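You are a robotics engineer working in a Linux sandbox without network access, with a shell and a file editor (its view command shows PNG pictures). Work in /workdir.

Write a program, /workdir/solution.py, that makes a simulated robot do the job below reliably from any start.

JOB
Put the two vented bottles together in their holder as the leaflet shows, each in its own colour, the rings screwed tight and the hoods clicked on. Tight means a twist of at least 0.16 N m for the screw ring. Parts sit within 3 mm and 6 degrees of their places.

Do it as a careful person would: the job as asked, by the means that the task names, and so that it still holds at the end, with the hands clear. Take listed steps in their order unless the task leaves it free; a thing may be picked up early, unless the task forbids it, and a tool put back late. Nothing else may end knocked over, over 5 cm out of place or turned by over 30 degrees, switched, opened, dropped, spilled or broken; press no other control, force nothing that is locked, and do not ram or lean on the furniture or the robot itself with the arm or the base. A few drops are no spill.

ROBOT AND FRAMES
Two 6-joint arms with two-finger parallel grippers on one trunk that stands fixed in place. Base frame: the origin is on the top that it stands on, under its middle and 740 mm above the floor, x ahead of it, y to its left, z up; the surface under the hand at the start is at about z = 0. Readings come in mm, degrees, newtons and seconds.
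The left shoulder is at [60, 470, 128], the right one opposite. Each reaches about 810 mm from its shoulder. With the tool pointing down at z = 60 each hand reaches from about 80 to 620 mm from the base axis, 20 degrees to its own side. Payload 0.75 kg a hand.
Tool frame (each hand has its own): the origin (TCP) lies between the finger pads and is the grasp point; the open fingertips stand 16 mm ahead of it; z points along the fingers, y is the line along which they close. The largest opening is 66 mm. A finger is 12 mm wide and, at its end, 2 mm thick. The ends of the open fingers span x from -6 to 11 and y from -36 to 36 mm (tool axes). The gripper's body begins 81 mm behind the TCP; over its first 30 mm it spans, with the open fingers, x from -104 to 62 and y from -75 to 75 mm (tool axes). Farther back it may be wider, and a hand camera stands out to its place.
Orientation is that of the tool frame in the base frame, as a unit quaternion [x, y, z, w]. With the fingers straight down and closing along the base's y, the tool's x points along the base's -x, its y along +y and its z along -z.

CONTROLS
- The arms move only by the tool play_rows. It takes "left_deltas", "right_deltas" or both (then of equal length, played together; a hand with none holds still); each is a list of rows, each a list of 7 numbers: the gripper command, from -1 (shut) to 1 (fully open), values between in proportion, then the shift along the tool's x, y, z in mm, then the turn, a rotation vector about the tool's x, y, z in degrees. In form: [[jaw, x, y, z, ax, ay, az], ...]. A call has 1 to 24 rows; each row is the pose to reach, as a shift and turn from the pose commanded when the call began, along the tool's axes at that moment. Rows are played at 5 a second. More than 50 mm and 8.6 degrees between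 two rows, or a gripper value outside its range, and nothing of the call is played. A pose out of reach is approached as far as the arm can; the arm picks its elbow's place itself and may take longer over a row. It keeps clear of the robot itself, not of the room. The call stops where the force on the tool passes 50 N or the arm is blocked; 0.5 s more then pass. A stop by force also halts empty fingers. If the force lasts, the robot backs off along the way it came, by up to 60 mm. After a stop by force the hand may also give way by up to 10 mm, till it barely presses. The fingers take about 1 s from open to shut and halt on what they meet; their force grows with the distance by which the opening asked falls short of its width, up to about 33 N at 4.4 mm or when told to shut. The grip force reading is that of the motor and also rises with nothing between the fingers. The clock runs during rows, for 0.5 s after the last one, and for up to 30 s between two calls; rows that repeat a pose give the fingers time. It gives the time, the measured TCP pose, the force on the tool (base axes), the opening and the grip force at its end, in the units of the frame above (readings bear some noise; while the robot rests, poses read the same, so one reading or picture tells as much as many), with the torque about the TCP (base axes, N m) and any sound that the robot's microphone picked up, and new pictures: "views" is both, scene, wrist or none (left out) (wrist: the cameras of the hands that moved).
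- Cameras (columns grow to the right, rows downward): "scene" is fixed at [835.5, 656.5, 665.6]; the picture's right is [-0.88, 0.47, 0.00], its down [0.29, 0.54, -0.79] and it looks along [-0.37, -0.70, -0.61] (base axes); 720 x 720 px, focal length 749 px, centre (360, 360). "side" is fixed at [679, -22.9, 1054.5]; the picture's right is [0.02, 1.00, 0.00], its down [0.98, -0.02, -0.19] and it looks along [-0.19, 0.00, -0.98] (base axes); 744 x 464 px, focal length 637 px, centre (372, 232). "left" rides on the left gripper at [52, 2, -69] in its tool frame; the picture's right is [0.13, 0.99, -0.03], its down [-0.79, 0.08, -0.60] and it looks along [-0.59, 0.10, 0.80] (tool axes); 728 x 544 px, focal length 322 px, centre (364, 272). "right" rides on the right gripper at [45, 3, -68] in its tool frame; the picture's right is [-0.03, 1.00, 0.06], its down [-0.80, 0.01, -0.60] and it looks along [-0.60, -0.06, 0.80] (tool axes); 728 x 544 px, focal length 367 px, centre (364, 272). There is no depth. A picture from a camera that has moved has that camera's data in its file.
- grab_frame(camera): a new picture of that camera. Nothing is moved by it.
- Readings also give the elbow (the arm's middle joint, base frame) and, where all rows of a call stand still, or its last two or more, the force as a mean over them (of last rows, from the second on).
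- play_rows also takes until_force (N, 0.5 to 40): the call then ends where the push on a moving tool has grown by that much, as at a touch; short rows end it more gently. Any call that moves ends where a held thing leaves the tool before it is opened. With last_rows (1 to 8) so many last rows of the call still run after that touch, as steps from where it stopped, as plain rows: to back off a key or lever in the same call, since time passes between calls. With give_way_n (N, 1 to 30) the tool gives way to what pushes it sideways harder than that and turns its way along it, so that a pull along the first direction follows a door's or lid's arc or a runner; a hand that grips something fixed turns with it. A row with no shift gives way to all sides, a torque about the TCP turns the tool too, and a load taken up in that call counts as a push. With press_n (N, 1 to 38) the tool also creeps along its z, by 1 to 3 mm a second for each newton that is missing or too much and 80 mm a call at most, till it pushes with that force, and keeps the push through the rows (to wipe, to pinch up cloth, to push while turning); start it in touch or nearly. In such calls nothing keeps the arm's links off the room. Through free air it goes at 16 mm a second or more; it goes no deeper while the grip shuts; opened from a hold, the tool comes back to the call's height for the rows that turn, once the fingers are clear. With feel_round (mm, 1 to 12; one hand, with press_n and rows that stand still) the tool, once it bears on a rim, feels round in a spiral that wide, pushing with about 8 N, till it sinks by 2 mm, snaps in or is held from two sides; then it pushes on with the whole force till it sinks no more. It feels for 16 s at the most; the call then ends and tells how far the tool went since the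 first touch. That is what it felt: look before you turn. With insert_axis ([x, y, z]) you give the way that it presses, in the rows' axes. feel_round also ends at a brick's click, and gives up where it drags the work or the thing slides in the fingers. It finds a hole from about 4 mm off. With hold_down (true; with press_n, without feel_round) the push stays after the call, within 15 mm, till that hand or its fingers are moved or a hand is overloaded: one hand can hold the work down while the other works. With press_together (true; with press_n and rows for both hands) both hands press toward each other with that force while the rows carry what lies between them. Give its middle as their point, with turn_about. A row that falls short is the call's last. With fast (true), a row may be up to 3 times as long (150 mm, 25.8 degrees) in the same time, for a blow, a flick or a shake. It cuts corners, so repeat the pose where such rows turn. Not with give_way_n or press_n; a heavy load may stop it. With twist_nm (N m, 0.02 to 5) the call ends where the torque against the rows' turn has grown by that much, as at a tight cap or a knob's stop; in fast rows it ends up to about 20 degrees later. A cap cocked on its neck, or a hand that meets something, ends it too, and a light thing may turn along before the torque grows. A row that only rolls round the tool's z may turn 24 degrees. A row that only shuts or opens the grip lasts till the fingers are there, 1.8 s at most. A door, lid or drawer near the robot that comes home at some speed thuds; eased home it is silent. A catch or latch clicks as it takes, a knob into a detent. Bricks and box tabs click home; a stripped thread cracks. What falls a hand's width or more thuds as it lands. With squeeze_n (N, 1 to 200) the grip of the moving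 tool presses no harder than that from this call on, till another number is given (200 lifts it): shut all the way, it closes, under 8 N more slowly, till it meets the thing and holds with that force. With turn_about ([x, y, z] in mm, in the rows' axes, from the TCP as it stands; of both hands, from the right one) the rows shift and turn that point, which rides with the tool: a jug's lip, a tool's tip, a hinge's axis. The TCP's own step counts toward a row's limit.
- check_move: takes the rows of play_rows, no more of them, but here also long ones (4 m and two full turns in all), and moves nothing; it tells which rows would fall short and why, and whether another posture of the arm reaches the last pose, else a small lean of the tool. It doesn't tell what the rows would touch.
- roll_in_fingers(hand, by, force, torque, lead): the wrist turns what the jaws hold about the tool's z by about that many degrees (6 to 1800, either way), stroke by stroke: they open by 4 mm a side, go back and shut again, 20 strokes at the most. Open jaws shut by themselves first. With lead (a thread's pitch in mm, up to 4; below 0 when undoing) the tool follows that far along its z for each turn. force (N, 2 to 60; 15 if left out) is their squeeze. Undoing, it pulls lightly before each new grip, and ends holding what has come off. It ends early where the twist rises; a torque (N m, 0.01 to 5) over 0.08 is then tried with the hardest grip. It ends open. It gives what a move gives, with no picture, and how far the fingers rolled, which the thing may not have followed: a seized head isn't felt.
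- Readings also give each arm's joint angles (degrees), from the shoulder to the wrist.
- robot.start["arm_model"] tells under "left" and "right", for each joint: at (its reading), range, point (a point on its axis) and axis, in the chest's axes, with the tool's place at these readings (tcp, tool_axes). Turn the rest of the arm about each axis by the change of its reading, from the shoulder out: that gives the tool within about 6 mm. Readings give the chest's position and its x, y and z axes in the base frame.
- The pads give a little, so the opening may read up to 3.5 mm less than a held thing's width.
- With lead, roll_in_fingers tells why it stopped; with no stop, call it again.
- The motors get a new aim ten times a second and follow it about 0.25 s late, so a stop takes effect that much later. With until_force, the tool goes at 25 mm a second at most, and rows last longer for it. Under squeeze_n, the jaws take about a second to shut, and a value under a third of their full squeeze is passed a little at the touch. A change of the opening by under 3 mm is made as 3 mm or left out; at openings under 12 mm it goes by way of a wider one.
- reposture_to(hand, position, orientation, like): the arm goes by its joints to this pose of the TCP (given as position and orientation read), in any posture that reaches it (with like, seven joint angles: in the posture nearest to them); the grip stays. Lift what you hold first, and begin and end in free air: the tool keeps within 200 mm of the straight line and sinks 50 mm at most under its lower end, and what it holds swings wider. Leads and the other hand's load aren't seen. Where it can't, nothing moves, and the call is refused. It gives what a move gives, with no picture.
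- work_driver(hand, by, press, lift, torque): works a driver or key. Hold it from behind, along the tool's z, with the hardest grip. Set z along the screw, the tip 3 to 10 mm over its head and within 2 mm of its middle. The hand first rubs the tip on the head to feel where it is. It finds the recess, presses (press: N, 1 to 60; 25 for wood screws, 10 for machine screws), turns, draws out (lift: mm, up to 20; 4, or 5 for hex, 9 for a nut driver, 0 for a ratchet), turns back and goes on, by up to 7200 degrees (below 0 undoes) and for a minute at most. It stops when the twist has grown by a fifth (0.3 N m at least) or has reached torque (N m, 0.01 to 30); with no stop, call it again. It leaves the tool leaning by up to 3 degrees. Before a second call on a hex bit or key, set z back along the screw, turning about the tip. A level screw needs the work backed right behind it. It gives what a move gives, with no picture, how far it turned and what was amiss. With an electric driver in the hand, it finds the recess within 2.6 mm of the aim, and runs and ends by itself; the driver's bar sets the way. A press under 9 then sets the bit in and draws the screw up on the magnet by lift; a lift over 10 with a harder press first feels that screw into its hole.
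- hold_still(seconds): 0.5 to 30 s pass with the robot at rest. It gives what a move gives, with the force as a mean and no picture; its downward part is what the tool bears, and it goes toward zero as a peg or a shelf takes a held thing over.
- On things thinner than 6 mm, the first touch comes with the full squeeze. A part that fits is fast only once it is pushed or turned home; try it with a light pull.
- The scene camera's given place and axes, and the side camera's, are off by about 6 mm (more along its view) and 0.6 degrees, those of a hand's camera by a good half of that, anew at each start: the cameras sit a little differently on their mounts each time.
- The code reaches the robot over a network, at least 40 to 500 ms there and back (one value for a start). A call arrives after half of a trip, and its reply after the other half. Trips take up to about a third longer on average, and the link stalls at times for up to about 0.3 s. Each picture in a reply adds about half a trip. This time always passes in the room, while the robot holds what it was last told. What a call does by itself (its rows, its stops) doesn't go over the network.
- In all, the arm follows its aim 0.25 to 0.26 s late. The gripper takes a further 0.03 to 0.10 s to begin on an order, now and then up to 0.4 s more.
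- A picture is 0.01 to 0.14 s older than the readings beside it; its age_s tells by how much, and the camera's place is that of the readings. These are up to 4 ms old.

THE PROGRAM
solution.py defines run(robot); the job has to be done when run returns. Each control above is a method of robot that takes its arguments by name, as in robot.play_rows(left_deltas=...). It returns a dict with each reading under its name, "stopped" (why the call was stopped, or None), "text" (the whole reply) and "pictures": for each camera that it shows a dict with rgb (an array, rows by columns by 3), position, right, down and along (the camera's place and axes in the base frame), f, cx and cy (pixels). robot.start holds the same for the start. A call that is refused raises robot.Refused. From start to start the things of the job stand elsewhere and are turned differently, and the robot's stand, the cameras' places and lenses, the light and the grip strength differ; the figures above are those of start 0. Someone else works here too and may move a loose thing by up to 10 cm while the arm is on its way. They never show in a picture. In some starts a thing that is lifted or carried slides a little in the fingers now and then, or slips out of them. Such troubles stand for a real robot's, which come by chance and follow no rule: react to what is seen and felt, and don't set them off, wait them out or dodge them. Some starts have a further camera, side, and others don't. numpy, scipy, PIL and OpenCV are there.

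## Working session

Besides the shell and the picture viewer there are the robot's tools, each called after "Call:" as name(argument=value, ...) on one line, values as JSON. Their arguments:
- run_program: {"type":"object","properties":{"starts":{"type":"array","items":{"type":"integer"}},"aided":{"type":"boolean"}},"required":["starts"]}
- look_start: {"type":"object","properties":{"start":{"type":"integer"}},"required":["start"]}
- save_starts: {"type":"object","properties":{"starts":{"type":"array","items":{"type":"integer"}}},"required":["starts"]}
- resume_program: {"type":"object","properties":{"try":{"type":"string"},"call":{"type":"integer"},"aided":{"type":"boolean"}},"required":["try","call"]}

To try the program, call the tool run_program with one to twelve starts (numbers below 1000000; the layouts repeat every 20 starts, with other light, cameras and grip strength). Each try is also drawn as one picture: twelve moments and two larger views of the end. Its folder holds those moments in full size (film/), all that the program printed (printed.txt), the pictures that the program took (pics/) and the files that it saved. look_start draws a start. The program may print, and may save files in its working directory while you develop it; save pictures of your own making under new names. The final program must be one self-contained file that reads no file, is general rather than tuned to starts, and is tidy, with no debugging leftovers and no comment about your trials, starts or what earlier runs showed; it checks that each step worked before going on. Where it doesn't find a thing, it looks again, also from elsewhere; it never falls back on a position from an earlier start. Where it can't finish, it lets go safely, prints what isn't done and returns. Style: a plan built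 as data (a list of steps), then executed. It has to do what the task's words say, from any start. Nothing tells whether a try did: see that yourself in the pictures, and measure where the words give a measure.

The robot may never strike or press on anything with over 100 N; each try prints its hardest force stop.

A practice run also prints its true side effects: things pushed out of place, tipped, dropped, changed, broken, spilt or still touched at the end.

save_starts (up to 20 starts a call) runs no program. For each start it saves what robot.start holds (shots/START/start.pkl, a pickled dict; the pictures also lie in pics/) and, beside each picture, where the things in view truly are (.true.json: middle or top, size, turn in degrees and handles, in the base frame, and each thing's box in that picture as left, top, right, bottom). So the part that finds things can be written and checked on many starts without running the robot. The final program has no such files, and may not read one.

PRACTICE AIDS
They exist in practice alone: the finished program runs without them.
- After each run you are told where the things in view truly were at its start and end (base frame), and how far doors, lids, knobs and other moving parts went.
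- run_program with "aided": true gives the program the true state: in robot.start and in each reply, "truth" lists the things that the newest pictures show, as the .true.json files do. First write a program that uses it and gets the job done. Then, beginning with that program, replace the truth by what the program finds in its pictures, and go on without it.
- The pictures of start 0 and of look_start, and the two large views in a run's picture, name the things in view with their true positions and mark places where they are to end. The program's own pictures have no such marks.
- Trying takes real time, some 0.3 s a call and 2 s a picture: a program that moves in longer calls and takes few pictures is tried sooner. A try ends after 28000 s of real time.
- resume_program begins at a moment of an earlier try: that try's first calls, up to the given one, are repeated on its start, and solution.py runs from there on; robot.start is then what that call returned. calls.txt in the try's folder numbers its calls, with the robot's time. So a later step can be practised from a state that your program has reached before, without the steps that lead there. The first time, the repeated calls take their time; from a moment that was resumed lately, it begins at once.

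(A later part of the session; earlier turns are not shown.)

```bash
cd /workdir && cat src/80_job.py src/90_plan.py
```

```text
# ---------------------------------------------------------------- the job

ROUND = spin(Z, np.arange(0, 360, 15))


@dataclass
class Grip:
    """How a thing is held: the height of the pads on it, its width there, and the fingers' settings."""

    height: float
    width: float
    opening: float
    squeeze: float
    most_lean: float = 180

    def tools(self, scale):
        """The tool poses in the thing's frame, one for each lean from its axis. From the side they reach deeper."""
        leans = np.arange(-self.most_lean, self.most_lean + 1, 10)
        pinches = Z * self.height * scale - 3 * np.outer(np.sin(np.radians(leans)) ** 3, X)
        return shift(pinches) @ spin(Y, leans) @ DOWN @ shift(-PINCH)


@dataclass
class Seat:
    """Where a part goes, and how it gets there."""

    height: float  # of its foot over the bottle's
    entry: float  # how far above its place it has to be lined up
    clear: float  # how far above its place it can move sideways
    lip: float = 0  # the height on it of the edge that has to fit


GRIPS = {BOTTLE: Grip(64, 53, OPEN, 20), VENT: Grip(83, 23, 33, 15, 80), TEAT: Grip(12, 29, 58, 8, 80),
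         RING: Grip(10.5, 52, OPEN, 25), HOOD: Grip(11.5, 49, OPEN, 15), HOLDER: Grip(22, 4, 22, 25, 30)}
STEM = Grip(48, 7.4, 30, 15)  # for turning a vent over
PRESS = Grip(48, 14, 14, 0, 20)  # the fingertips just over a hood
SEATS = {BOTTLE: Seat(0, 31, 44), VENT: Seat(27.5, 12, 84, 66.5), TEAT: Seat(101.5, 18, 30),
         RING: Seat(96.5, 14, 57), HOOD: Seat(107, 13, 47)}
THREAD = 5.5  # how far the ring goes down as it is screwed on
TIGHT = 0.16  # N m


class Stack:
    """One well of the holder, with the arm on its side and the parts that go there."""

    def __init__(self, world, arm, colour):
        self.world, self.arm = world, arm
        self.screwed = self.tight = self.clicked = False
        self.parts = {shape: max((part for part in world.parts if part.shape is shape),
                                 key=lambda part: (part.tint == colour, arm.sign * part.middle[1]))
                      for shape in SEATS}

    @property
    def well(self):
        return np.array([self.arm.sign * WELL_OFFSET, 0, WELL_FLOOR]) * self.world.scale

    @property
    def seated(self):
        return [part for shape, part in self.parts.items() if self.has(shape)]

    def base(self, shape):
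        return self.world.holder if shape is BOTTLE else self.parts[BOTTLE]

    def seat(self, shape):
        height = SEATS[shape].height - THREAD * (shape is RING and self.screwed)
        return self.base(shape).pose @ shift(self.well if shape is BOTTLE else Z * height * self.world.scale)

    def has(self, shape):
        return self.parts[shape].seen and self.parts[shape].parent is self.base(shape)

    def fits(self, part):
        """Whether a part is in its place, give or take what the cameras can't tell; if held, whether it will drop in."""
        miss, lip = inv(self.seat(part.shape)) @ part.pose, Z * SEATS[part.shape].lip * part.scale
        slack = 2 if part.parent in self.world.arms else 1
        return norm((apply(miss, lip) - lip) / (1, 1, slack)) < 4 and tilt(miss) < 7 * slack


class Job:
    """The things that the robot can do to the bottles."""

    def __init__(self, robot):
        self.world = World(robot)
        self.planner = Planner(self.world)
        self.stacks, self.home, self.slides = {}, None, 0
        self.fumbled = self.inspected = False

    # ------------------------------------------------------------ looking

    def survey(self):
        """Looks round, finds all things and reads from the leaflet which colour goes where."""
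        world, views = self.world, []
        for arm in world.arms:
            arm.jump(lookout(arm, 0))
        for arm, index in itertools.product(world.arms, range(len(LOOKOUTS))):
            arm.follow(arm.route(arm.angles, lookout(arm, index)))
            views.append(View(arm, world.other(arm)))
        world.calibrate(views)
        for arm, tray in zip(world.arms, world.trays):
            views += self.planner.circle(arm, tray.pose[:3, 3]) if tray.seen else []
        world.discover(views)
        for thing in world.things:
            self.find(thing)
        colours = world.read_leaflet(views)
        if not colours:
            raise Trouble("the leaflet can't be read")
        self.stacks = {arm.side: Stack(world, arm, colour) for arm, colour in zip(world.arms, colours)}
        self.home = world.holder.pose

    def find(self, thing):
        """Looks for a lost thing: round where it was, and then all over the table."""
        world = self.world
        places = list(grid((330, 560), (-480, -240, 0, 240, 480), [0]))
        if thing.parent:
            last = thing.middle * (1, 1, 0)
            places = [last, *sorted(places, key=lambda place: norm(place - last))]
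        for place in places:
            if thing.seen:
                return
            views = self.planner.circle(world.left if place[1] > 0 else world.right, place)
            for least, toppled in ((0.7, False), (0.55, True)) if views else ():
                world.search(views, [thing], least, toppled)
        if not thing.seen:
            raise Trouble(f"the {thing} is not to be found")

    def watch(self, thing, *arms):
        """Looks again, and makes sure that a thing is still about where it was."""
        world, before = self.world, thing.middle
        thing.shake()
        world.search(world.look(*arms), [thing if thing.parent is world.table else world.holder], 0.7)
        if not thing.known or norm(thing.middle - before) > 6:
            raise Trouble(f"the {thing} has moved")

    def inspect(self):
        """Checks what shows of the finished bottles, with the hands away from them."""
        self.find(self.world.holder)
        for stack in self.stacks.values():
            self.withdraw()
            self.confirm(stack.parts[HOOD], stack)
        self.withdraw()
        self.inspected = True

    def confirm(self, part, stack):
        """Makes sure that a part sits in its place: from all sides, if the first looks leave doubt."""
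        world = self.world
        self.find(world.holder)
        part.attach(stack.base(part.shape), stack.seat(part.shape), (2, 2, 2, 3, 3, 0.1))
        for _ in range(2):
            part.shake()
            world.look(*world.arms)
        if part.known and part.evidence.support > 0.45 and stack.fits(part):
            return
        self.find(world.holder)
        views = self.planner.circle(stack.arm, part.middle)
        part.attach(part.parent, stack.seat(part.shape), (4, 4, 4, 6, 6, 0.1))
        world.update(views, WIDE)
        if part.evidence.support < 0.4 or not stack.fits(part):
            world.lay(part, stack.seat(part.shape))
            part.seen = False
            world.search(views, [part], 0.55, toppled=True)
            raise Trouble(f"the {part} does not sit in its place")

    # ------------------------------------------------------------ taking and leaving

    def choose(self, part, grip, places, lift, ignore=()):
        """The arm and the tool pose with which a part is best taken to get to one of some places."""
        tools, ignore = grip.tools(part.scale)[:, None], [*self.world.arms, part, *ignore]
        grasps = part.pose @ ROUND @ tools
        costs = np.array([self.planner.handling(arm, grasps, grip, 20, ignore)
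                          + self.planner.handling(arm, places @ tools, grip, lift, ignore).min(1, keepdims=True)
                          for arm in self.world.arms])
        side, *grasp = np.unravel_index(costs.argmin(), costs.shape)
        return (self.world.arms[side], grasps[tuple(grasp)]) if np.isfinite(costs.min()) else None

    def close_in(self, thing, grip, arm, tool):
        """Brings the fingers round a thing, guided by the camera."""
        local = inv(thing.pose) @ tool
        self.planner.park(self.world.other(arm))
        arm.open()
        self.planner.travel(arm, arm.nearest(tool @ shift(-Z * STANDOFF)))
        self.watch(thing, arm)
        arm.move(thing.pose @ shift(Z * 3) @ local @ shift(-Z * 24))
        self.watch(thing, arm)
        arm.open(grip.opening)
        arm.move(thing.pose @ local, pace=10)
        arm.settle(thing.pose @ local, PINCH)

    def grasp(self, thing, grip, arm, tool):
        self.close_in(thing, grip, arm, tool)
        if abs(arm.shut(grip.squeeze) - grip.width * thing.scale) > 5:
            raise Trouble(f"the fingers missed the {thing}")

    def pick(self, part, grip, arm, tool):
        """Takes a part up. The pads centre it and square it up between them."""
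        self.grasp(part, grip, arm, tool)
        held = shift(Z * grip.height * part.scale)
        (x, _, z), position = (inv(arm.pose) @ part.pose @ held)[:3, 2:].T
        local = shift(position * (1, 0, 1)) @ spin(Y, np.degrees(np.arctan2(x, z))) @ inv(held)
        part.attach(arm, arm.pose @ local, HELD)
        arm.held = part
        arm.move(shift(Z * 20) @ arm.pose, pace=10)

    def let_go(self, arm, opening):
        arm.held, back = None, arm.pose @ shift(-Z * STANDOFF)
        arm.relax()
        arm.open(opening)
        arm.move(arm.tool_at(arm.nearest(back)), pace=12)

    def spots(self, part):
        """Poses in which to leave a part on the roomiest spot of each tray, for each tilt from the best on."""
        others = cKDTree(np.concatenate([thing.points(thing.pose)[:, :2] for thing in self.world.in_sight
                                         if thing is not part]))
        floor = grid(np.arange(-80, 81, 10), np.arange(-45, 46, 10), [TRAY_FLOOR]) * part.scale
        spots = [points[others.query(points[:, :2])[0].argmax()]
                 for points in (apply(tray.pose, floor) for tray in self.world.trays)]
        for rest in (76, 45, 20) if part.shape is VENT else (0, 35, 90):
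            yield np.concatenate([shift(spot) @ ROUND @ part.shape.resting(rest, part.scale) @ spin(Z, turn)
                                  for spot in spots for turn in (0, 180)])

    def set_down(self, arm, grip):
        """Leaves the held part on a tray."""
        part = arm.held
        for spots in self.spots(part):
            costs = self.planner.handling(arm, spots @ inv(part.local), grip, 20, [part])
            if np.isfinite(costs.min()):
                break
        tool = spots[cheapest(costs, f"set the {part} down")] @ inv(part.local)
        self.planner.travel(arm, arm.nearest(shift(Z * 20) @ tool))
        arm.move(tool, pace=5, free=False)
        self.world.lay(part, part.pose)
        part.seen = False
        self.let_go(arm, grip.opening)

    def turn_over(self, part):
        """Takes a part anyhow, and sets it down so that it is easier to take."""
        grip = STEM if part.shape is VENT else GRIPS[part.shape]
        for spots in self.spots(part):
            if choice := self.choose(part, grip, spots, 20):
                self.pick(part, grip, *choice)
                return self.set_down(part.parent, grip)
        raise Trouble(f"no posture to take the {part}")

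    # ------------------------------------------------------------ putting together

    def fit(self, side, shape):
        """Puts a part in its place, and checks that it sits there. After two failures it is taken up anew."""
        world, stack = self.world, self.stacks[side]
        part, grip, self.inspected = stack.parts[shape], GRIPS[shape], False
        stack.clicked = False
        if self.fumbled:
            self.withdraw()
        self.fumbled = part.parent in world.arms
        self.find(world.holder)
        self.find(part)
        if part.parent is world.table and not stack.fits(part):
            choice = self.choose(part, grip, stack.seat(shape) @ ROUND, SEATS[shape].clear, stack.seated)
            if not choice:
                return self.turn_over(part)
            self.pick(part, grip, *choice)
            stack.screwed = stack.tight = shape is HOOD
        if (arm := part.parent) in world.arms:
            self.put(arm, stack)
            world.lay(part, part.pose)
            self.let_go(arm, grip.opening)
        if shape in (TEAT, RING):
            stack.parts[VENT if shape is TEAT else TEAT].covered = True
        self.confirm(part, stack)

    def put(self, arm, stack):
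        """Carries the held part over its seat, lines it up by the cameras and lowers it in."""
        world, part = self.world, arm.held
        seat, lip = SEATS[part.shape], Z * SEATS[part.shape].lip * part.scale
        world.look(arm)
        tools = stack.seat(part.shape) @ ROUND @ inv(part.local)
        costs = self.planner.handling(arm, tools, GRIPS[part.shape], seat.clear, [part, *stack.seated])
        turn = ROUND[cheapest(costs, f"seat the {part}")]

        def over(height):
            return stack.seat(part.shape) @ shift(Z * height * part.scale) @ turn @ inv(part.local)

        def look():
            for thing in stack.seated[-1:]:
                thing.shake()
            self.watch(world.holder, *world.arms)

        self.planner.travel(arm, arm.nearest(over(seat.clear)))
        for height in (seat.clear, seat.entry):
            arm.move(over(height), pace=12)
            look()
            arm.settle(over(height), apply(part.local, lip))
        for height in (seat.entry - 15, -3, -7):
            if (inv(stack.seat(part.shape)) @ part.pose)[2, 3] > 1:
                arm.inch(over(height), apply(part.local, lip), free=False)
        look()
        if not stack.fits(part):
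            raise Trouble(f"the {part} does not go in")

    def tighten(self, side):
        """Screws a ring down till the twist shows that it is tight.

        Pressed into its well, the bottle turns along only at a twist that grows with the pressure.
        """
        world, stack = self.world, self.stacks[side]
        arm, ring, grip = stack.arm, stack.parts[RING], GRIPS[RING]

        def around(roll):
            centre = apply(ring.pose, Z * (grip.height * ring.scale + PINCH[2] - 1))
            return pointing(centre, bearing(centre - arm.chain.shoulder), 0, roll + arm.offsets[5])

        def twist():
            return np.mean([arm.roll(13) for _ in range(3)])

        self.find(world.holder)
        self.close_in(ring, grip, arm, around(-160))
        drag = np.mean([twist(), twist()])
        for stroke in range(5):
            arm.roll(-160 - arm.angles[5])
            self.watch(ring, arm)
            arm.settle(around(-160), PINCH)
            at = arm.pose
            arm.shut(200)
            arm.push(at, 20)
            arm.roll(190 if stroke > 1 else 300)
            for force in (20, 31, 42) if stroke > 1 else ():
                arm.push(at, force)
                reached = twist() - drag
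                stack.screwed, stack.tight = True, stack.tight or reached > 1.2 * TIGHT
                if reached > 1.5 * TIGHT:
                    break
            arm.relax()
            ring.attach(ring.parent, shift(Z * (arm.pose[2, 3] - at[2, 3])) @ ring.pose, (0.5, 0.5, 1.5, 1, 1, 0.1))
            arm.open()
            arm.move(shift(-Z * 4) @ arm.pose, pace=4, free=False)  # strips off a ring that clings to a finger
            ring.shake(3)
            world.look(arm)
            arm.settle(around(arm.angles[5]), PINCH)
            if stack.tight:
                break
        self.let_go(arm, OPEN)
        self.confirm(ring, stack)

    def click(self, side):
        """Presses a hood down with the fingertips, harder and harder, until it is heard to snap on."""
        world, stack = self.world, self.stacks[side]
        arm, hood = stack.arm, stack.parts[HOOD]

        def snapped():
            return any("snap" in hand.heard for hand in world.arms)

        if not snapped():
            self.find(world.holder)
            tools = hood.pose @ ROUND @ PRESS.tools(hood.scale)[:, None]
            costs = self.planner.awkwardness(arm, approach(tools, PRESS), [*world.arms, *stack.seated])
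            self.close_in(hood, PRESS, arm, tools[cheapest(costs, f"press the {hood}")])
            at = arm.pose
            arm.move(shift(-Z * 5) @ at, pace=3, free=False)
            for force in (10, 18, 26, 34, 42):
                if not snapped():
                    arm.push(at, force)
            self.let_go(arm, PRESS.opening + 6)
            arm.open()
        stack.clicked = snapped()
        world.left.heard = world.right.heard = ""
        if not stack.clicked:
            self.confirm(hood, stack)

    # ------------------------------------------------------------ moving the holder

    def stretch(self, at):
        """How far the arms have to reach to their wells, with the holder at a pose."""
        return np.max([norm((apply(at, stack.well) - stack.arm.chain.shoulder)[..., :2], axis=-1)
                       for stack in self.stacks.values()], 0)

    def within_reach(self):
        return (self.stretch(self.world.holder.pose) < 540 + 6 * min(self.slides, 3)
                or all(stack.tight for stack in self.stacks.values()))

    def at_home(self):
        off = gap(self.home, self.world.holder.pose)
        return norm(off[:2]) < 40 and abs(off[5]) < 22

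    def berth(self):
        """The best place to work on the holder that it can be slid to."""
        world, now = self.world, self.world.holder.pose
        x, y, yaw = grid(np.arange(350, 460, 6), np.arange(-36, 37, 6), np.arange(74, 107, 4)).T
        ways = np.c_[x - now[0, 3], y - now[1, 3], np.zeros((len(x), 3)), yaw - bearing(now[:3, 0])]
        plate = grid(np.linspace(-105, 105, 13), np.linspace(-48, 48, 6), [PLATE]) * world.scale
        loose = [thing for thing in world.in_sight if thing.parent is world.table and thing is not world.holder]
        room = np.array([np.min([thing.distance(points).min(-1) for thing in loose], 0)
                         for share in np.linspace(0, 1, 7) for points in [apply(nudged(now, ways * share), plate)]])
        cost = ((self.stretch(nudged(now, ways)) - 530).clip(0) + 0.15 * norm(ways * (1, 1, 0, 0, 0, 4), axis=1)
                + (20 - room[-1]).clip(0) + np.where(room.min(0) > np.minimum(room[0] - 1, 6), 0, np.inf))
        return nudged(now, ways[cheapest(cost, "slide the holder")])

    def slide(self, homeward):
        """Slides the holder by the wall of an empty well, or else walks it a step by a bottle."""
        world, holder = self.world, self.world.holder
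        self.find(holder)
        goal, grip = self.home if homeward else self.berth(), GRIPS[HOLDER]
        holds = [shift(stack.well * X) @ ROUND @ shift(Y * WELL_WALL * world.scale * sign)
                 for stack in self.stacks.values() for sign in (-1, 1) if not stack.has(BOTTLE)]
        if not holds:
            wells = np.array([stack.well for stack in self.stacks.values()])
            ways = (apply(goal, wells) - apply(holder.pose, wells)) * (1, 1, 0)
            ahead, behind = np.argsort(norm(ways, axis=1))
            goal = shift(ways[behind] - unit(ways[behind]) * max(norm(ways[ahead]) - 40, 0)) @ holder.pose
            holds, grip = [shift(wells[behind]) @ ROUND], GRIPS[BOTTLE]
        grasps = (np.array(holds)[:, :, None] @ grip.tools(world.scale)).reshape(-1, 4, 4)
        costs = [0.5 * norm(apply(grasps, PINCH)[:, :2], axis=1) + self.planner.sliding(arm, grasps, grip, goal)
                 for arm in world.arms]
        side, grasp = cheapest(costs, "slide the holder")
        arm, self.inspected = world.arms[side], False
        self.grasp(holder, grip, arm, holder.pose @ grasps[grasp])
        local = inv(holder.pose) @ arm.pose
        arm.move(shift(Z) @ goal @ local, pace=8, free=False)
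        world.lay(holder, arm.pose @ inv(local))
        self.slides += 1
        self.let_go(arm, grip.opening)
        self.withdraw()
        holder.seen = False
        world.search(world.look(*world.arms), [holder], 0.75)
        self.find(holder)

    # ------------------------------------------------------------ getting clear

    def recover(self):
        """Brings both hands into free air after some trouble, and notes what they have lost."""
        for arm in self.world.arms:
            part = arm.held
            if part and arm.lost_hold():
                self.world.lay(part, part.pose)
                arm.held, part.seen = None, False
            arm.relax()
            if not arm.held:
                arm.open(min(arm.reading("width") + 18, OPEN))
            if arm.pose[2, 3] < 190:
                arm.follow(arm.rise(arm.angles, 200 - arm.pose[2, 3]), free=False)
            if not arm.aim_known:
                arm.jump(arm.angles)

    def withdraw(self):
        """Leaves whatever is still held on a tray, and takes both hands out of the way."""
        for arm in self.world.arms:
            if arm.held:
                self.set_down(arm, GRIPS[arm.held.shape], (0, 35, 76, 90))
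            self.planner.park(arm)
            arm.open()


# ---------------------------------------------------------------- the plan

@dataclass
class Step:
    """What is to be done, how it is done, and how to tell that it is."""

    text: str
    act: Callable
    done: Callable
    tries: int = 8


def plan(job):
    """The steps, in the leaflet's order."""

    def seated(side, shape):
        return job.stacks[side].has(shape)

    def tight(side):
        return job.stacks[side].tight

    def clicked(side):
        return job.stacks[side].clicked

    steps = [Step("find the parts and read the leaflet", job.survey, lambda: job.stacks, tries=2),
             Step("bring the holder within reach", partial(job.slide, homeward=False), job.within_reach)]
    for shape, side in itertools.product(SEATS, ("right", "left")):
        steps.append(Step(f"fit the {side} {shape.name}", partial(job.fit, side, shape), partial(seated, side, shape)))
        if shape is RING:
            steps.append(Step(f"screw the {side} ring tight", partial(job.tighten, side), partial(tight, side)))
        if shape is HOOD:
            steps.append(Step(f"click the {side} hood on", partial(job.click, side), partial(clicked, side)))
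    return steps + [Step("slide the holder back", partial(job.slide, homeward=True), job.at_home),
                    Step("check the bottles with the hands clear", job.inspect, lambda: job.inspected)]


def attempt(robot, act):
    """Does something, and tells whether that went without trouble."""
    try:
        act()
    except (Trouble, robot.Refused) as trouble:
        print("Trouble:", trouble)
        return False
    return True


def execute(robot, job, steps):
    """Always goes on with the first step that isn't done, as long as it has tries left."""
    while (step := next((step for step in steps if not step.done()), None)) and step.tries:
        step.tries -= 1
        if not attempt(robot, step.act):
            any(attempt(robot, job.recover) for _ in range(3))
    if step:
        attempt(robot, job.withdraw)
        print("Not done:", "; ".join(step.text for step in steps if not (job.stacks and step.done())))
    else:
        print("Both bottles are put together in the holder.")


def run(robot):
    job = Job(robot)
    execute(robot, job, plan(job))
```

```bash
cd /workdir && cat src/00_head.py src/10_kin.py src/20_shapes.py src/30_belief.py
```

```text
"""Puts two vented bottles together in their holder.

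The hands' cameras are matched against the outlines of the known shapes. That gives the places of
the things and, at the same time, the errors of the arms. Lengths are in mm and angles in degrees.
Poses are 4 x 4 matrices in the base frame, or stacks of them.
"""
import copy
import itertools
from dataclasses import dataclass
from functools import partial
from typing import Callable

import cv2
import numpy as np
from scipy.spatial import cKDTree
from scipy.spatial.transform import Rotation


class Trouble(Exception):
    """A step did not work out."""


# ---------------------------------------------------------------- geometry

X, Y, Z = np.eye(3)
norm = np.linalg.norm


def unit(v):
    return v / np.maximum(norm(v, axis=-1, keepdims=True), 1e-9)


def ramp(value, zero, one):
    return np.clip((value - zero) / (one - zero), 0, 1)


def pose(rotation=np.eye(3), position=(0, 0, 0)):
    m = np.zeros(np.broadcast_shapes(np.shape(rotation)[:-2], np.shape(position)[:-1]) + (4, 4))
    m[..., :3, :3], m[..., :3, 3], m[..., 3, 3] = rotation, position, 1
    return m


def shift(v):
    return pose(position=v)


def rot(vector):
    """The rotation matrix of a rotation vector."""
    rotation = Rotation.from_rotvec(np.radians(vector).reshape(-1, 3))
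    return rotation.as_matrix().reshape(np.shape(vector) + (3,))


def rotvec(m):
    return np.degrees(Rotation.from_matrix(m[..., :3, :3]).as_rotvec())


def spin(axis, degrees):
    return pose(rot(np.multiply.outer(degrees, axis)))


def inv(m):
    back = m[..., :3, :3].swapaxes(-1, -2)
    return pose(back, -(back @ m[..., :3, 3:])[..., 0])


def apply(m, points):
    offset = m[..., :3, 3] if np.ndim(points) == 1 else m[..., None, :3, 3]
    return points @ m[..., :3, :3].swapaxes(-1, -2) + offset


def tilt(m):
    """The angle between a pose's z and straight up."""
    return np.degrees(np.arccos(np.clip(m[..., 2, 2], -1, 1)))


def bearing(v):
    return np.degrees(np.arctan2(v[..., 1], v[..., 0]))


def levelled(m):
    """The nearest pose whose z points straight up."""
    return pose(rot(unit(np.cross(m[:3, 2], Z)) * tilt(m)) @ m[:3, :3], m[:3, 3])


def nudged(m, step):
    """A pose shifted by the first half of a step and turned about its origin by the second."""
    return pose(rot(step[..., 3:]) @ m[:3, :3], m[:3, 3] + step[..., :3])


def gap(a, b):
    """The step that nudges pose a into pose b."""
    return np.r_[b[:3, 3] - a[:3, 3], rotvec(b[:3, :3] @ a[:3, :3].T)]


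def squared_up(axes, position):
    """The pose that has these rounded axes."""
    u, _, v = np.linalg.svd(np.transpose(axes))
    return pose(u @ v, position)


def hinges(axes, pivots):
    """As columns, the twists of one degree about each axis."""
    return np.radians(np.c_[np.cross(pivots, axes), axes]).T


def nudge_twists(frame, pivot):
    """As columns, the twists of a nudge in a frame's axes."""
    axes = frame[:3, :3].T
    return np.c_[np.c_[axes, np.zeros((3, 3))].T, hinges(axes, pivot)]


def grid(*ranges):
    return np.stack(np.meshgrid(*ranges, indexing="ij"), -1).reshape(-1, len(ranges)).astype(float)


def eased(rows):
    """Shares of a way that would take so many rows at full pace, with a gentle start and end."""
    return (1 - np.cos(np.linspace(0, np.pi, int(rows * np.pi / 2) + 2)[1:, None])) / 2


# ---------------------------------------------------------------- kinematics

class Chain:
    """A six-joint arm with a ball wrist. Its angles are zero with the arm stretched along x."""

    AXES = (Z, Y, Y, X, Y, X)
    TOOL = pose(np.array([-Z, Y, X]).T)

    def __init__(self, model, chest):
        self.real = [i for i, (low, high) in enumerate(model["range"]) if high > low]
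        points, axes, at, ranges = (np.array(model[key])[self.real]
                                    for key in ("point", "axis", "at", "range"))
        self.shoulder = points[1] + chest
        self.upper, self.fore = norm(points[2] - points[1]), norm(points[4] - points[2])
        self.hand = norm(model["tcp"] - points[4])
        angles = self.solve(squared_up(model["tool_axes"], model["tcp"] + chest))
        self.sign = np.sign((self.joints(angles)[0] * axes).sum(1))
        self.zero = angles - self.sign * at
        self.low, self.high = np.sort(ranges.T * self.sign + self.zero, 0)

    def from_reading(self, reading):
        return np.array(reading)[self.real] * self.sign + self.zero

    def to_reading(self, angles):
        reading = np.zeros(7)
        reading[self.real] = (angles - self.zero) * self.sign
        return reading.tolist()

    def frames(self, angles):
        """The frame at the far end of each link."""
        frame, frames = shift(self.shoulder), []
        lengths = (0, self.upper, self.fore, 0, 0, self.hand)
        for axis, angle, length in zip(self.AXES, np.moveaxis(angles, -1, 0), lengths):
            frame = frame @ spin(axis, angle) @ shift(X * length)
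            frames.append(frame)
        return frames

    def joints(self, angles):
        """The axes of the joints, and a point on each."""
        frames = self.frames(angles)
        return (np.array([frame[:3, :3] @ axis for frame, axis in zip(frames, self.AXES)]),
                np.array([self.shoulder] + [frame[:3, 3] for frame in frames[:-1]]))

    def tool(self, angles):
        return self.frames(angles)[-1] @ self.TOOL

    def solve(self, tool):
        """The angles that give a tool pose with the elbow up, or come near it with the elbow at 10."""
        x, y, z = np.moveaxis(apply(tool, -Z * self.hand) - self.shoulder, -1, 0)
        cosine = (x * x + y * y + z * z - self.upper ** 2 - self.fore ** 2) / (2 * self.upper * self.fore)
        waist, elbow = np.arctan2(y, x), np.arccos(np.clip(cosine, -1, np.cos(np.radians(10))))
        lift = (np.arctan2(-z, np.hypot(x, y))
                - np.arctan2(self.fore * np.sin(elbow), self.upper + self.fore * np.cos(elbow)))
        forearm = spin(Z, np.degrees(waist)) @ spin(Y, np.degrees(lift + elbow))
        r = np.moveaxis(inv(forearm) @ tool @ inv(self.TOOL), (-2, -1), (0, 1))
        wrist = np.arctan2(r[1, 0], -r[2, 0]), np.arccos(np.clip(r[0, 0], -1, 1)), np.arctan2(r[0, 1], r[0, 2])
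        return np.degrees(np.stack([waist, lift, elbow, *wrist], -1))


# ---------------------------------------------------------------- shapes

CIRCLE = apply(spin(Z, np.arange(0.1, 360, 7.5)), X)


class Piece:
    """A convex solid: a profile of (radius, height) turned about z, and pulled apart by a stretch.

    A bore (radius, floor) hollows it from above. A backdrop never hides another piece.
    """

    def __init__(self, *profile, tint=None, stretch=(0, 0), place=np.eye(4), bore=None, backdrop=False):
        self.tint, self.stretch, self.bore, self.backdrop = tint, stretch, bore, backdrop
        self.into = inv(place)
        self.points = apply(place, np.concatenate(
            [CIRCLE * radius + np.sign(CIRCLE) * (*stretch, 0) + Z * height for radius, height in profile]))
        corners = np.array([(0, profile[0][1]), *profile, (0, profile[-1][1])], float)
        self.normals = unit(np.diff(corners, axis=0)[:, ::-1] * (1, -1))
        self.offsets = (self.normals * corners[:-1]).sum(1)

    def distance(self, points):
        local = apply(self.into, points)
        radius, height = norm(np.maximum(abs(local[:, :2]) - self.stretch, 0), axis=1), local[:, 2]
        distance = (self.normals @ [radius, height] - self.offsets[:, None]).max(0)
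        if self.bore:
            distance = np.maximum(distance, np.minimum(self.bore[0] - radius, height - self.bore[1]))
        return distance


class Border:
    """A circle (radius, height) where a tint begins, on a face with the given outward direction."""

    def __init__(self, at, toward, outward, tint=None, centre=(0, 0, 0)):
        self.tint = tint
        self.points = CIRCLE * at[0] + Z * at[1] + centre
        self.toward = CIRCLE * toward[0] + Z * toward[1]
        self.outward = CIRCLE * outward[0] + Z * outward[1]


class Shape:
    """A kind of thing at its nominal size, with the tilts at which it can rest on a table."""

    def __init__(self, name, pieces, borders=(), rests=(0,), scales=True):
        self.name, self.pieces, self.borders, self.rests, self.scales = name, pieces, borders, rests, scales
        self.points = np.concatenate([piece.points for piece in pieces])
        self.height = self.points[:, 2].max()
        self.middle = Z * self.height / 2
        self.extent = norm(self.points - self.middle, axis=1).max()
        self.radius = norm(self.points[:, :2], axis=1).max()
        self.round = not any(any(piece.stretch) for piece in pieces)

    def resting(self, rest, scale):
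        """Its pose when it rests at a tilt on z = 0, with its middle over the origin."""
        lying = spin(Y, rest) @ shift(-self.middle * scale)
        return shift(-Z * apply(lying, self.points * scale)[:, 2].min()) @ lying

    def attitudes(self, rests, scale):
        """Its resting poses, turned in all the ways that can be told apart."""
        for rest in rests:
            yaws = np.arange(0, 360, 15 if rest % 180 else 360) if self.round else np.arange(50, 131, 4)
            yield from spin(Z, yaws) @ self.resting(rest, scale)


TRAY_FLOOR, TRAY_RIM, PLATE = 3.5, 11.0, 6.0
WELL_OFFSET, WELL_FLOOR, WELL_WALL = 57.0, 8.0, 29.2
SOCKET = (0, 50, 0)
LEAFLET_FACE = shift((0, -96, 5)) @ spin(X, 60) @ shift(Y * 155)

BOTTLE = Shape("bottle", [Piece((24, 0), (26.7, 3), (26.7, 75), (21.2, 86), bore=(18, 2), tint="clear"),
                          Piece((21.2, 86), (21.2, 99), bore=(18, 2), tint="clear")],
               [Border((27, 64.5), (0, 1), (1, 0)), Border((27, 76), (0, -1), (1, 0))], rests=(0, 90, 180))
VENT = Shape("vent", [Piece((3, 0), (3.85, 2), (3.85, 66)), Piece((15.8, 66), (16.7, 67.2), (17.1, 72)),
                      Piece((20.9, 72), (20.9, 74.4)), Piece((12, 74.4), (11.3, 83.8), (9.8, 85.8))],
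             rests=(0, 76, 86, 134, 180))
TEAT = Shape("teat", [Piece((21, 0), (21, 2.5)), Piece((16.6, 2.5), (16.6, 11), (13.8, 15.7), (6.1, 23)),
                      Piece((6.1, 23), (6.1, 35), (4.2, 38.5), (0.5, 40))], rests=(0, 113))
RING = Shape("ring", [Piece((26.2, 0), (26.3, 15.5), (22.4, 21), bore=(17, -99))],
             [Border((17.2, 21), (1, 0), (0, 1)), Border((23, 0), (1, 0), (0, -1))], rests=(0, 90, 180))
HOOD = Shape("hood", [Piece((25.4, 0), (24.9, 10), (24.3, 17), (23.2, 23), (21.6, 28), (19, 33.3),
                            (15.3, 37.1), (7, 39.6), (0.5, 40))], rests=(0, 100, 140, 180))
HOLDER = Shape("holder", [Piece((3, 0), (3, PLATE), stretch=(102, 45), backdrop=True)]
               + [Piece((30.6, PLATE), (30.6, 32), place=shift(X * x), bore=(27.6, WELL_FLOOR), tint="clear")
                  for x in (-WELL_OFFSET, WELL_OFFSET)])
TRAY = Shape("tray", [Piece((12, 0), (14, TRAY_RIM), stretch=(126, 86), bore=(11, TRAY_FLOOR), backdrop=True),
                      Piece((7, 3), (7, 49), place=shift(SOCKET), tint="clear")])
LEAFLET = Shape("leaflet", [Piece((1, 0), (1, 2), stretch=(209, 95), backdrop=True),
                            Piece((1, -2), (1, 0), stretch=(209, 142), place=LEAFLET_FACE, backdrop=True)],
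                scales=False)

OPEN, TIP = 66.0, 16.4  # the widest opening, and the z of the fingertips
PINCH = np.array([4.0, 0, 10])  # the point between the pads with which things are taken
# Cuts through a finger: z, least x, greatest x, thickness.
FINGER = np.array([(TIP, -1.3, 8.6, 2), (-42, -11, 23.5, 15), (-58, -14, 38, 36), (-81, -14, 44, 42)])
# Balls that cover the gripper's body, the box on its back and the wrist: x, y, z, radius.
PALM = np.array([*((x, y, -102, 23) for x in (-10, 15, 40) for y in (-54, -27, 0, 27, 54)),
                 (-55, 0, -125, 30), (-85, 0, -115, 36), (0, 0, -145, 38), (0, 0, -190, 38)], float)


def finger_cuts(opening, sign, z):
    """For each z, six points round one finger, in the tool frame."""
    low, high, thick = (np.interp(-z, -FINGER[:, 0], column) for column in FINGER.T[1:])
    return np.stack([np.c_[x, sign * (opening / 2 + y), z]
                     for x in (low, (low + high) / 2, high) for y in (0 * thick, thick)], 1)


# ---------------------------------------------------------------- what is known

class Belief:
    """All unknown errors: their best values, and their mean and covariance before the newest look."""

    def __init__(self):
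        self.value, self.mean, self.covariance = np.zeros(0), np.zeros(0), np.zeros((0, 0))

    def add(self, spread):
        block = np.arange(len(self.value), len(self.value) + len(spread))
        self.value, self.mean, self.covariance = (
            np.pad(array, (0, len(spread))) for array in (self.value, self.mean, self.covariance))
        self.forget(block, spread)
        return block

    def forget(self, block, spread):
        """Drops what pictures told about these unknowns, but keeps their values as a first guess."""
        self.mean[block] = self.covariance[block] = self.covariance[:, block] = 0
        self.loosen(block, spread)

    def restart(self, block, spread):
        self.value[block] = 0
        self.forget(block, spread)

    def loosen(self, block, spread):
        self.covariance[block, block] += np.square(spread)

    def posterior(self, information):
        covariance = np.linalg.solve(np.eye(len(self.value)) + self.covariance @ information, self.covariance)
        return (covariance + covariance.T) / 2

    def improve(self, information, pull):
        self.value = self.mean + self.posterior(information) @ (pull + information @ (self.value - self.mean))

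    def accept(self, information):
        self.mean, self.covariance = self.value.copy(), self.posterior(information)


@dataclass
class Evidence:
    """How much outline should show in some views, and how much was found; a whole one counts 1."""

    shown: float = 0.0
    found: float = 0.0

    def __add__(self, other):
        return Evidence(self.shown + other.shown, self.found + other.found)

    @property
    def support(self):
        return self.found / max(self.shown, 1e-6)

    @property
    def lacking(self):
        return self.shown > 0.45 and self.support < 0.25


class Thing:
    """A thing, at an uncertain pose on its parent: the table, the holder or an arm."""

    def __init__(self, world, shape, tint):
        self.world, self.shape, self.tint = world, shape, tint
        self.block = world.belief.add(np.zeros(6))
        self.parent = self.anchor = None
        self.seen, self.covered, self.evidence = False, False, Evidence()

    def __str__(self):
        return self.shape.name if self.tint == "pale" else f"{self.tint} {self.shape.name}"

    def attach(self, parent, at, spread):
        self.parent, self.anchor, self.seen = parent, inv(parent.pose) @ at, True
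        self.world.belief.restart(self.block, spread)

    @property
    def known(self):
        return self.seen and (self.parent.known if isinstance(self.parent, Thing) else True)

    @property
    def scale(self):
        return self.world.scale if self.shape.scales else 1.0

    @property
    def local(self):
        middle = shift(self.shape.middle)
        return nudged(self.anchor @ middle, self.world.belief.value[self.block]) @ inv(middle)

    @property
    def pose(self):
        return self.parent.pose @ self.local

    @property
    def middle(self):
        return apply(self.pose, self.shape.middle * self.scale)

    def points(self, at):
        return apply(at, self.shape.points * self.scale)

    def shake(self, strength=1.0):
        """Allows for it having shifted a little on what it stands on."""
        if isinstance(self.parent, Thing):
            self.parent.shake(strength)
            self.world.belief.loosen(self.block, (0.4, 0.4, 0.1, 0.4, 0.4, 0))
        else:
            self.world.belief.loosen(self.block, np.multiply(strength, (1.5, 1.5, 0, 0, 0, 1)))

    def twists(self):
        """How each unknown moves it."""
        twists = self.parent.twists()
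        twists[:, self.block] = nudge_twists(self.parent.pose, apply(self.pose, self.shape.middle))
        return twists

    def distance(self, points, cutoff=70.0):
        """How far points lie from it; all that is farther than the cutoff counts as that far."""
        local = apply(inv(self.pose), points) / self.scale
        near = np.square(local - self.shape.middle).sum(-1) < (self.shape.extent + cutoff) ** 2
        distance = np.full(near.shape, cutoff)
        if near.any():
            distance[near] = np.min([piece.distance(local[near]) for piece in self.shape.pieces], 0) * self.scale
        return distance


class Table:
    """The level top on which everything stands."""

    SPREAD = (7.0,)

    def __init__(self, belief):
        self.belief, self.block = belief, belief.add(self.SPREAD)

    @property
    def height(self):
        return self.belief.value[self.block[0]]

    @property
    def pose(self):
        return shift(Z * self.height)

    def twists(self):
        twists = np.zeros((6, len(self.belief.value)))
        twists[2, self.block] = 1
        return twists
```

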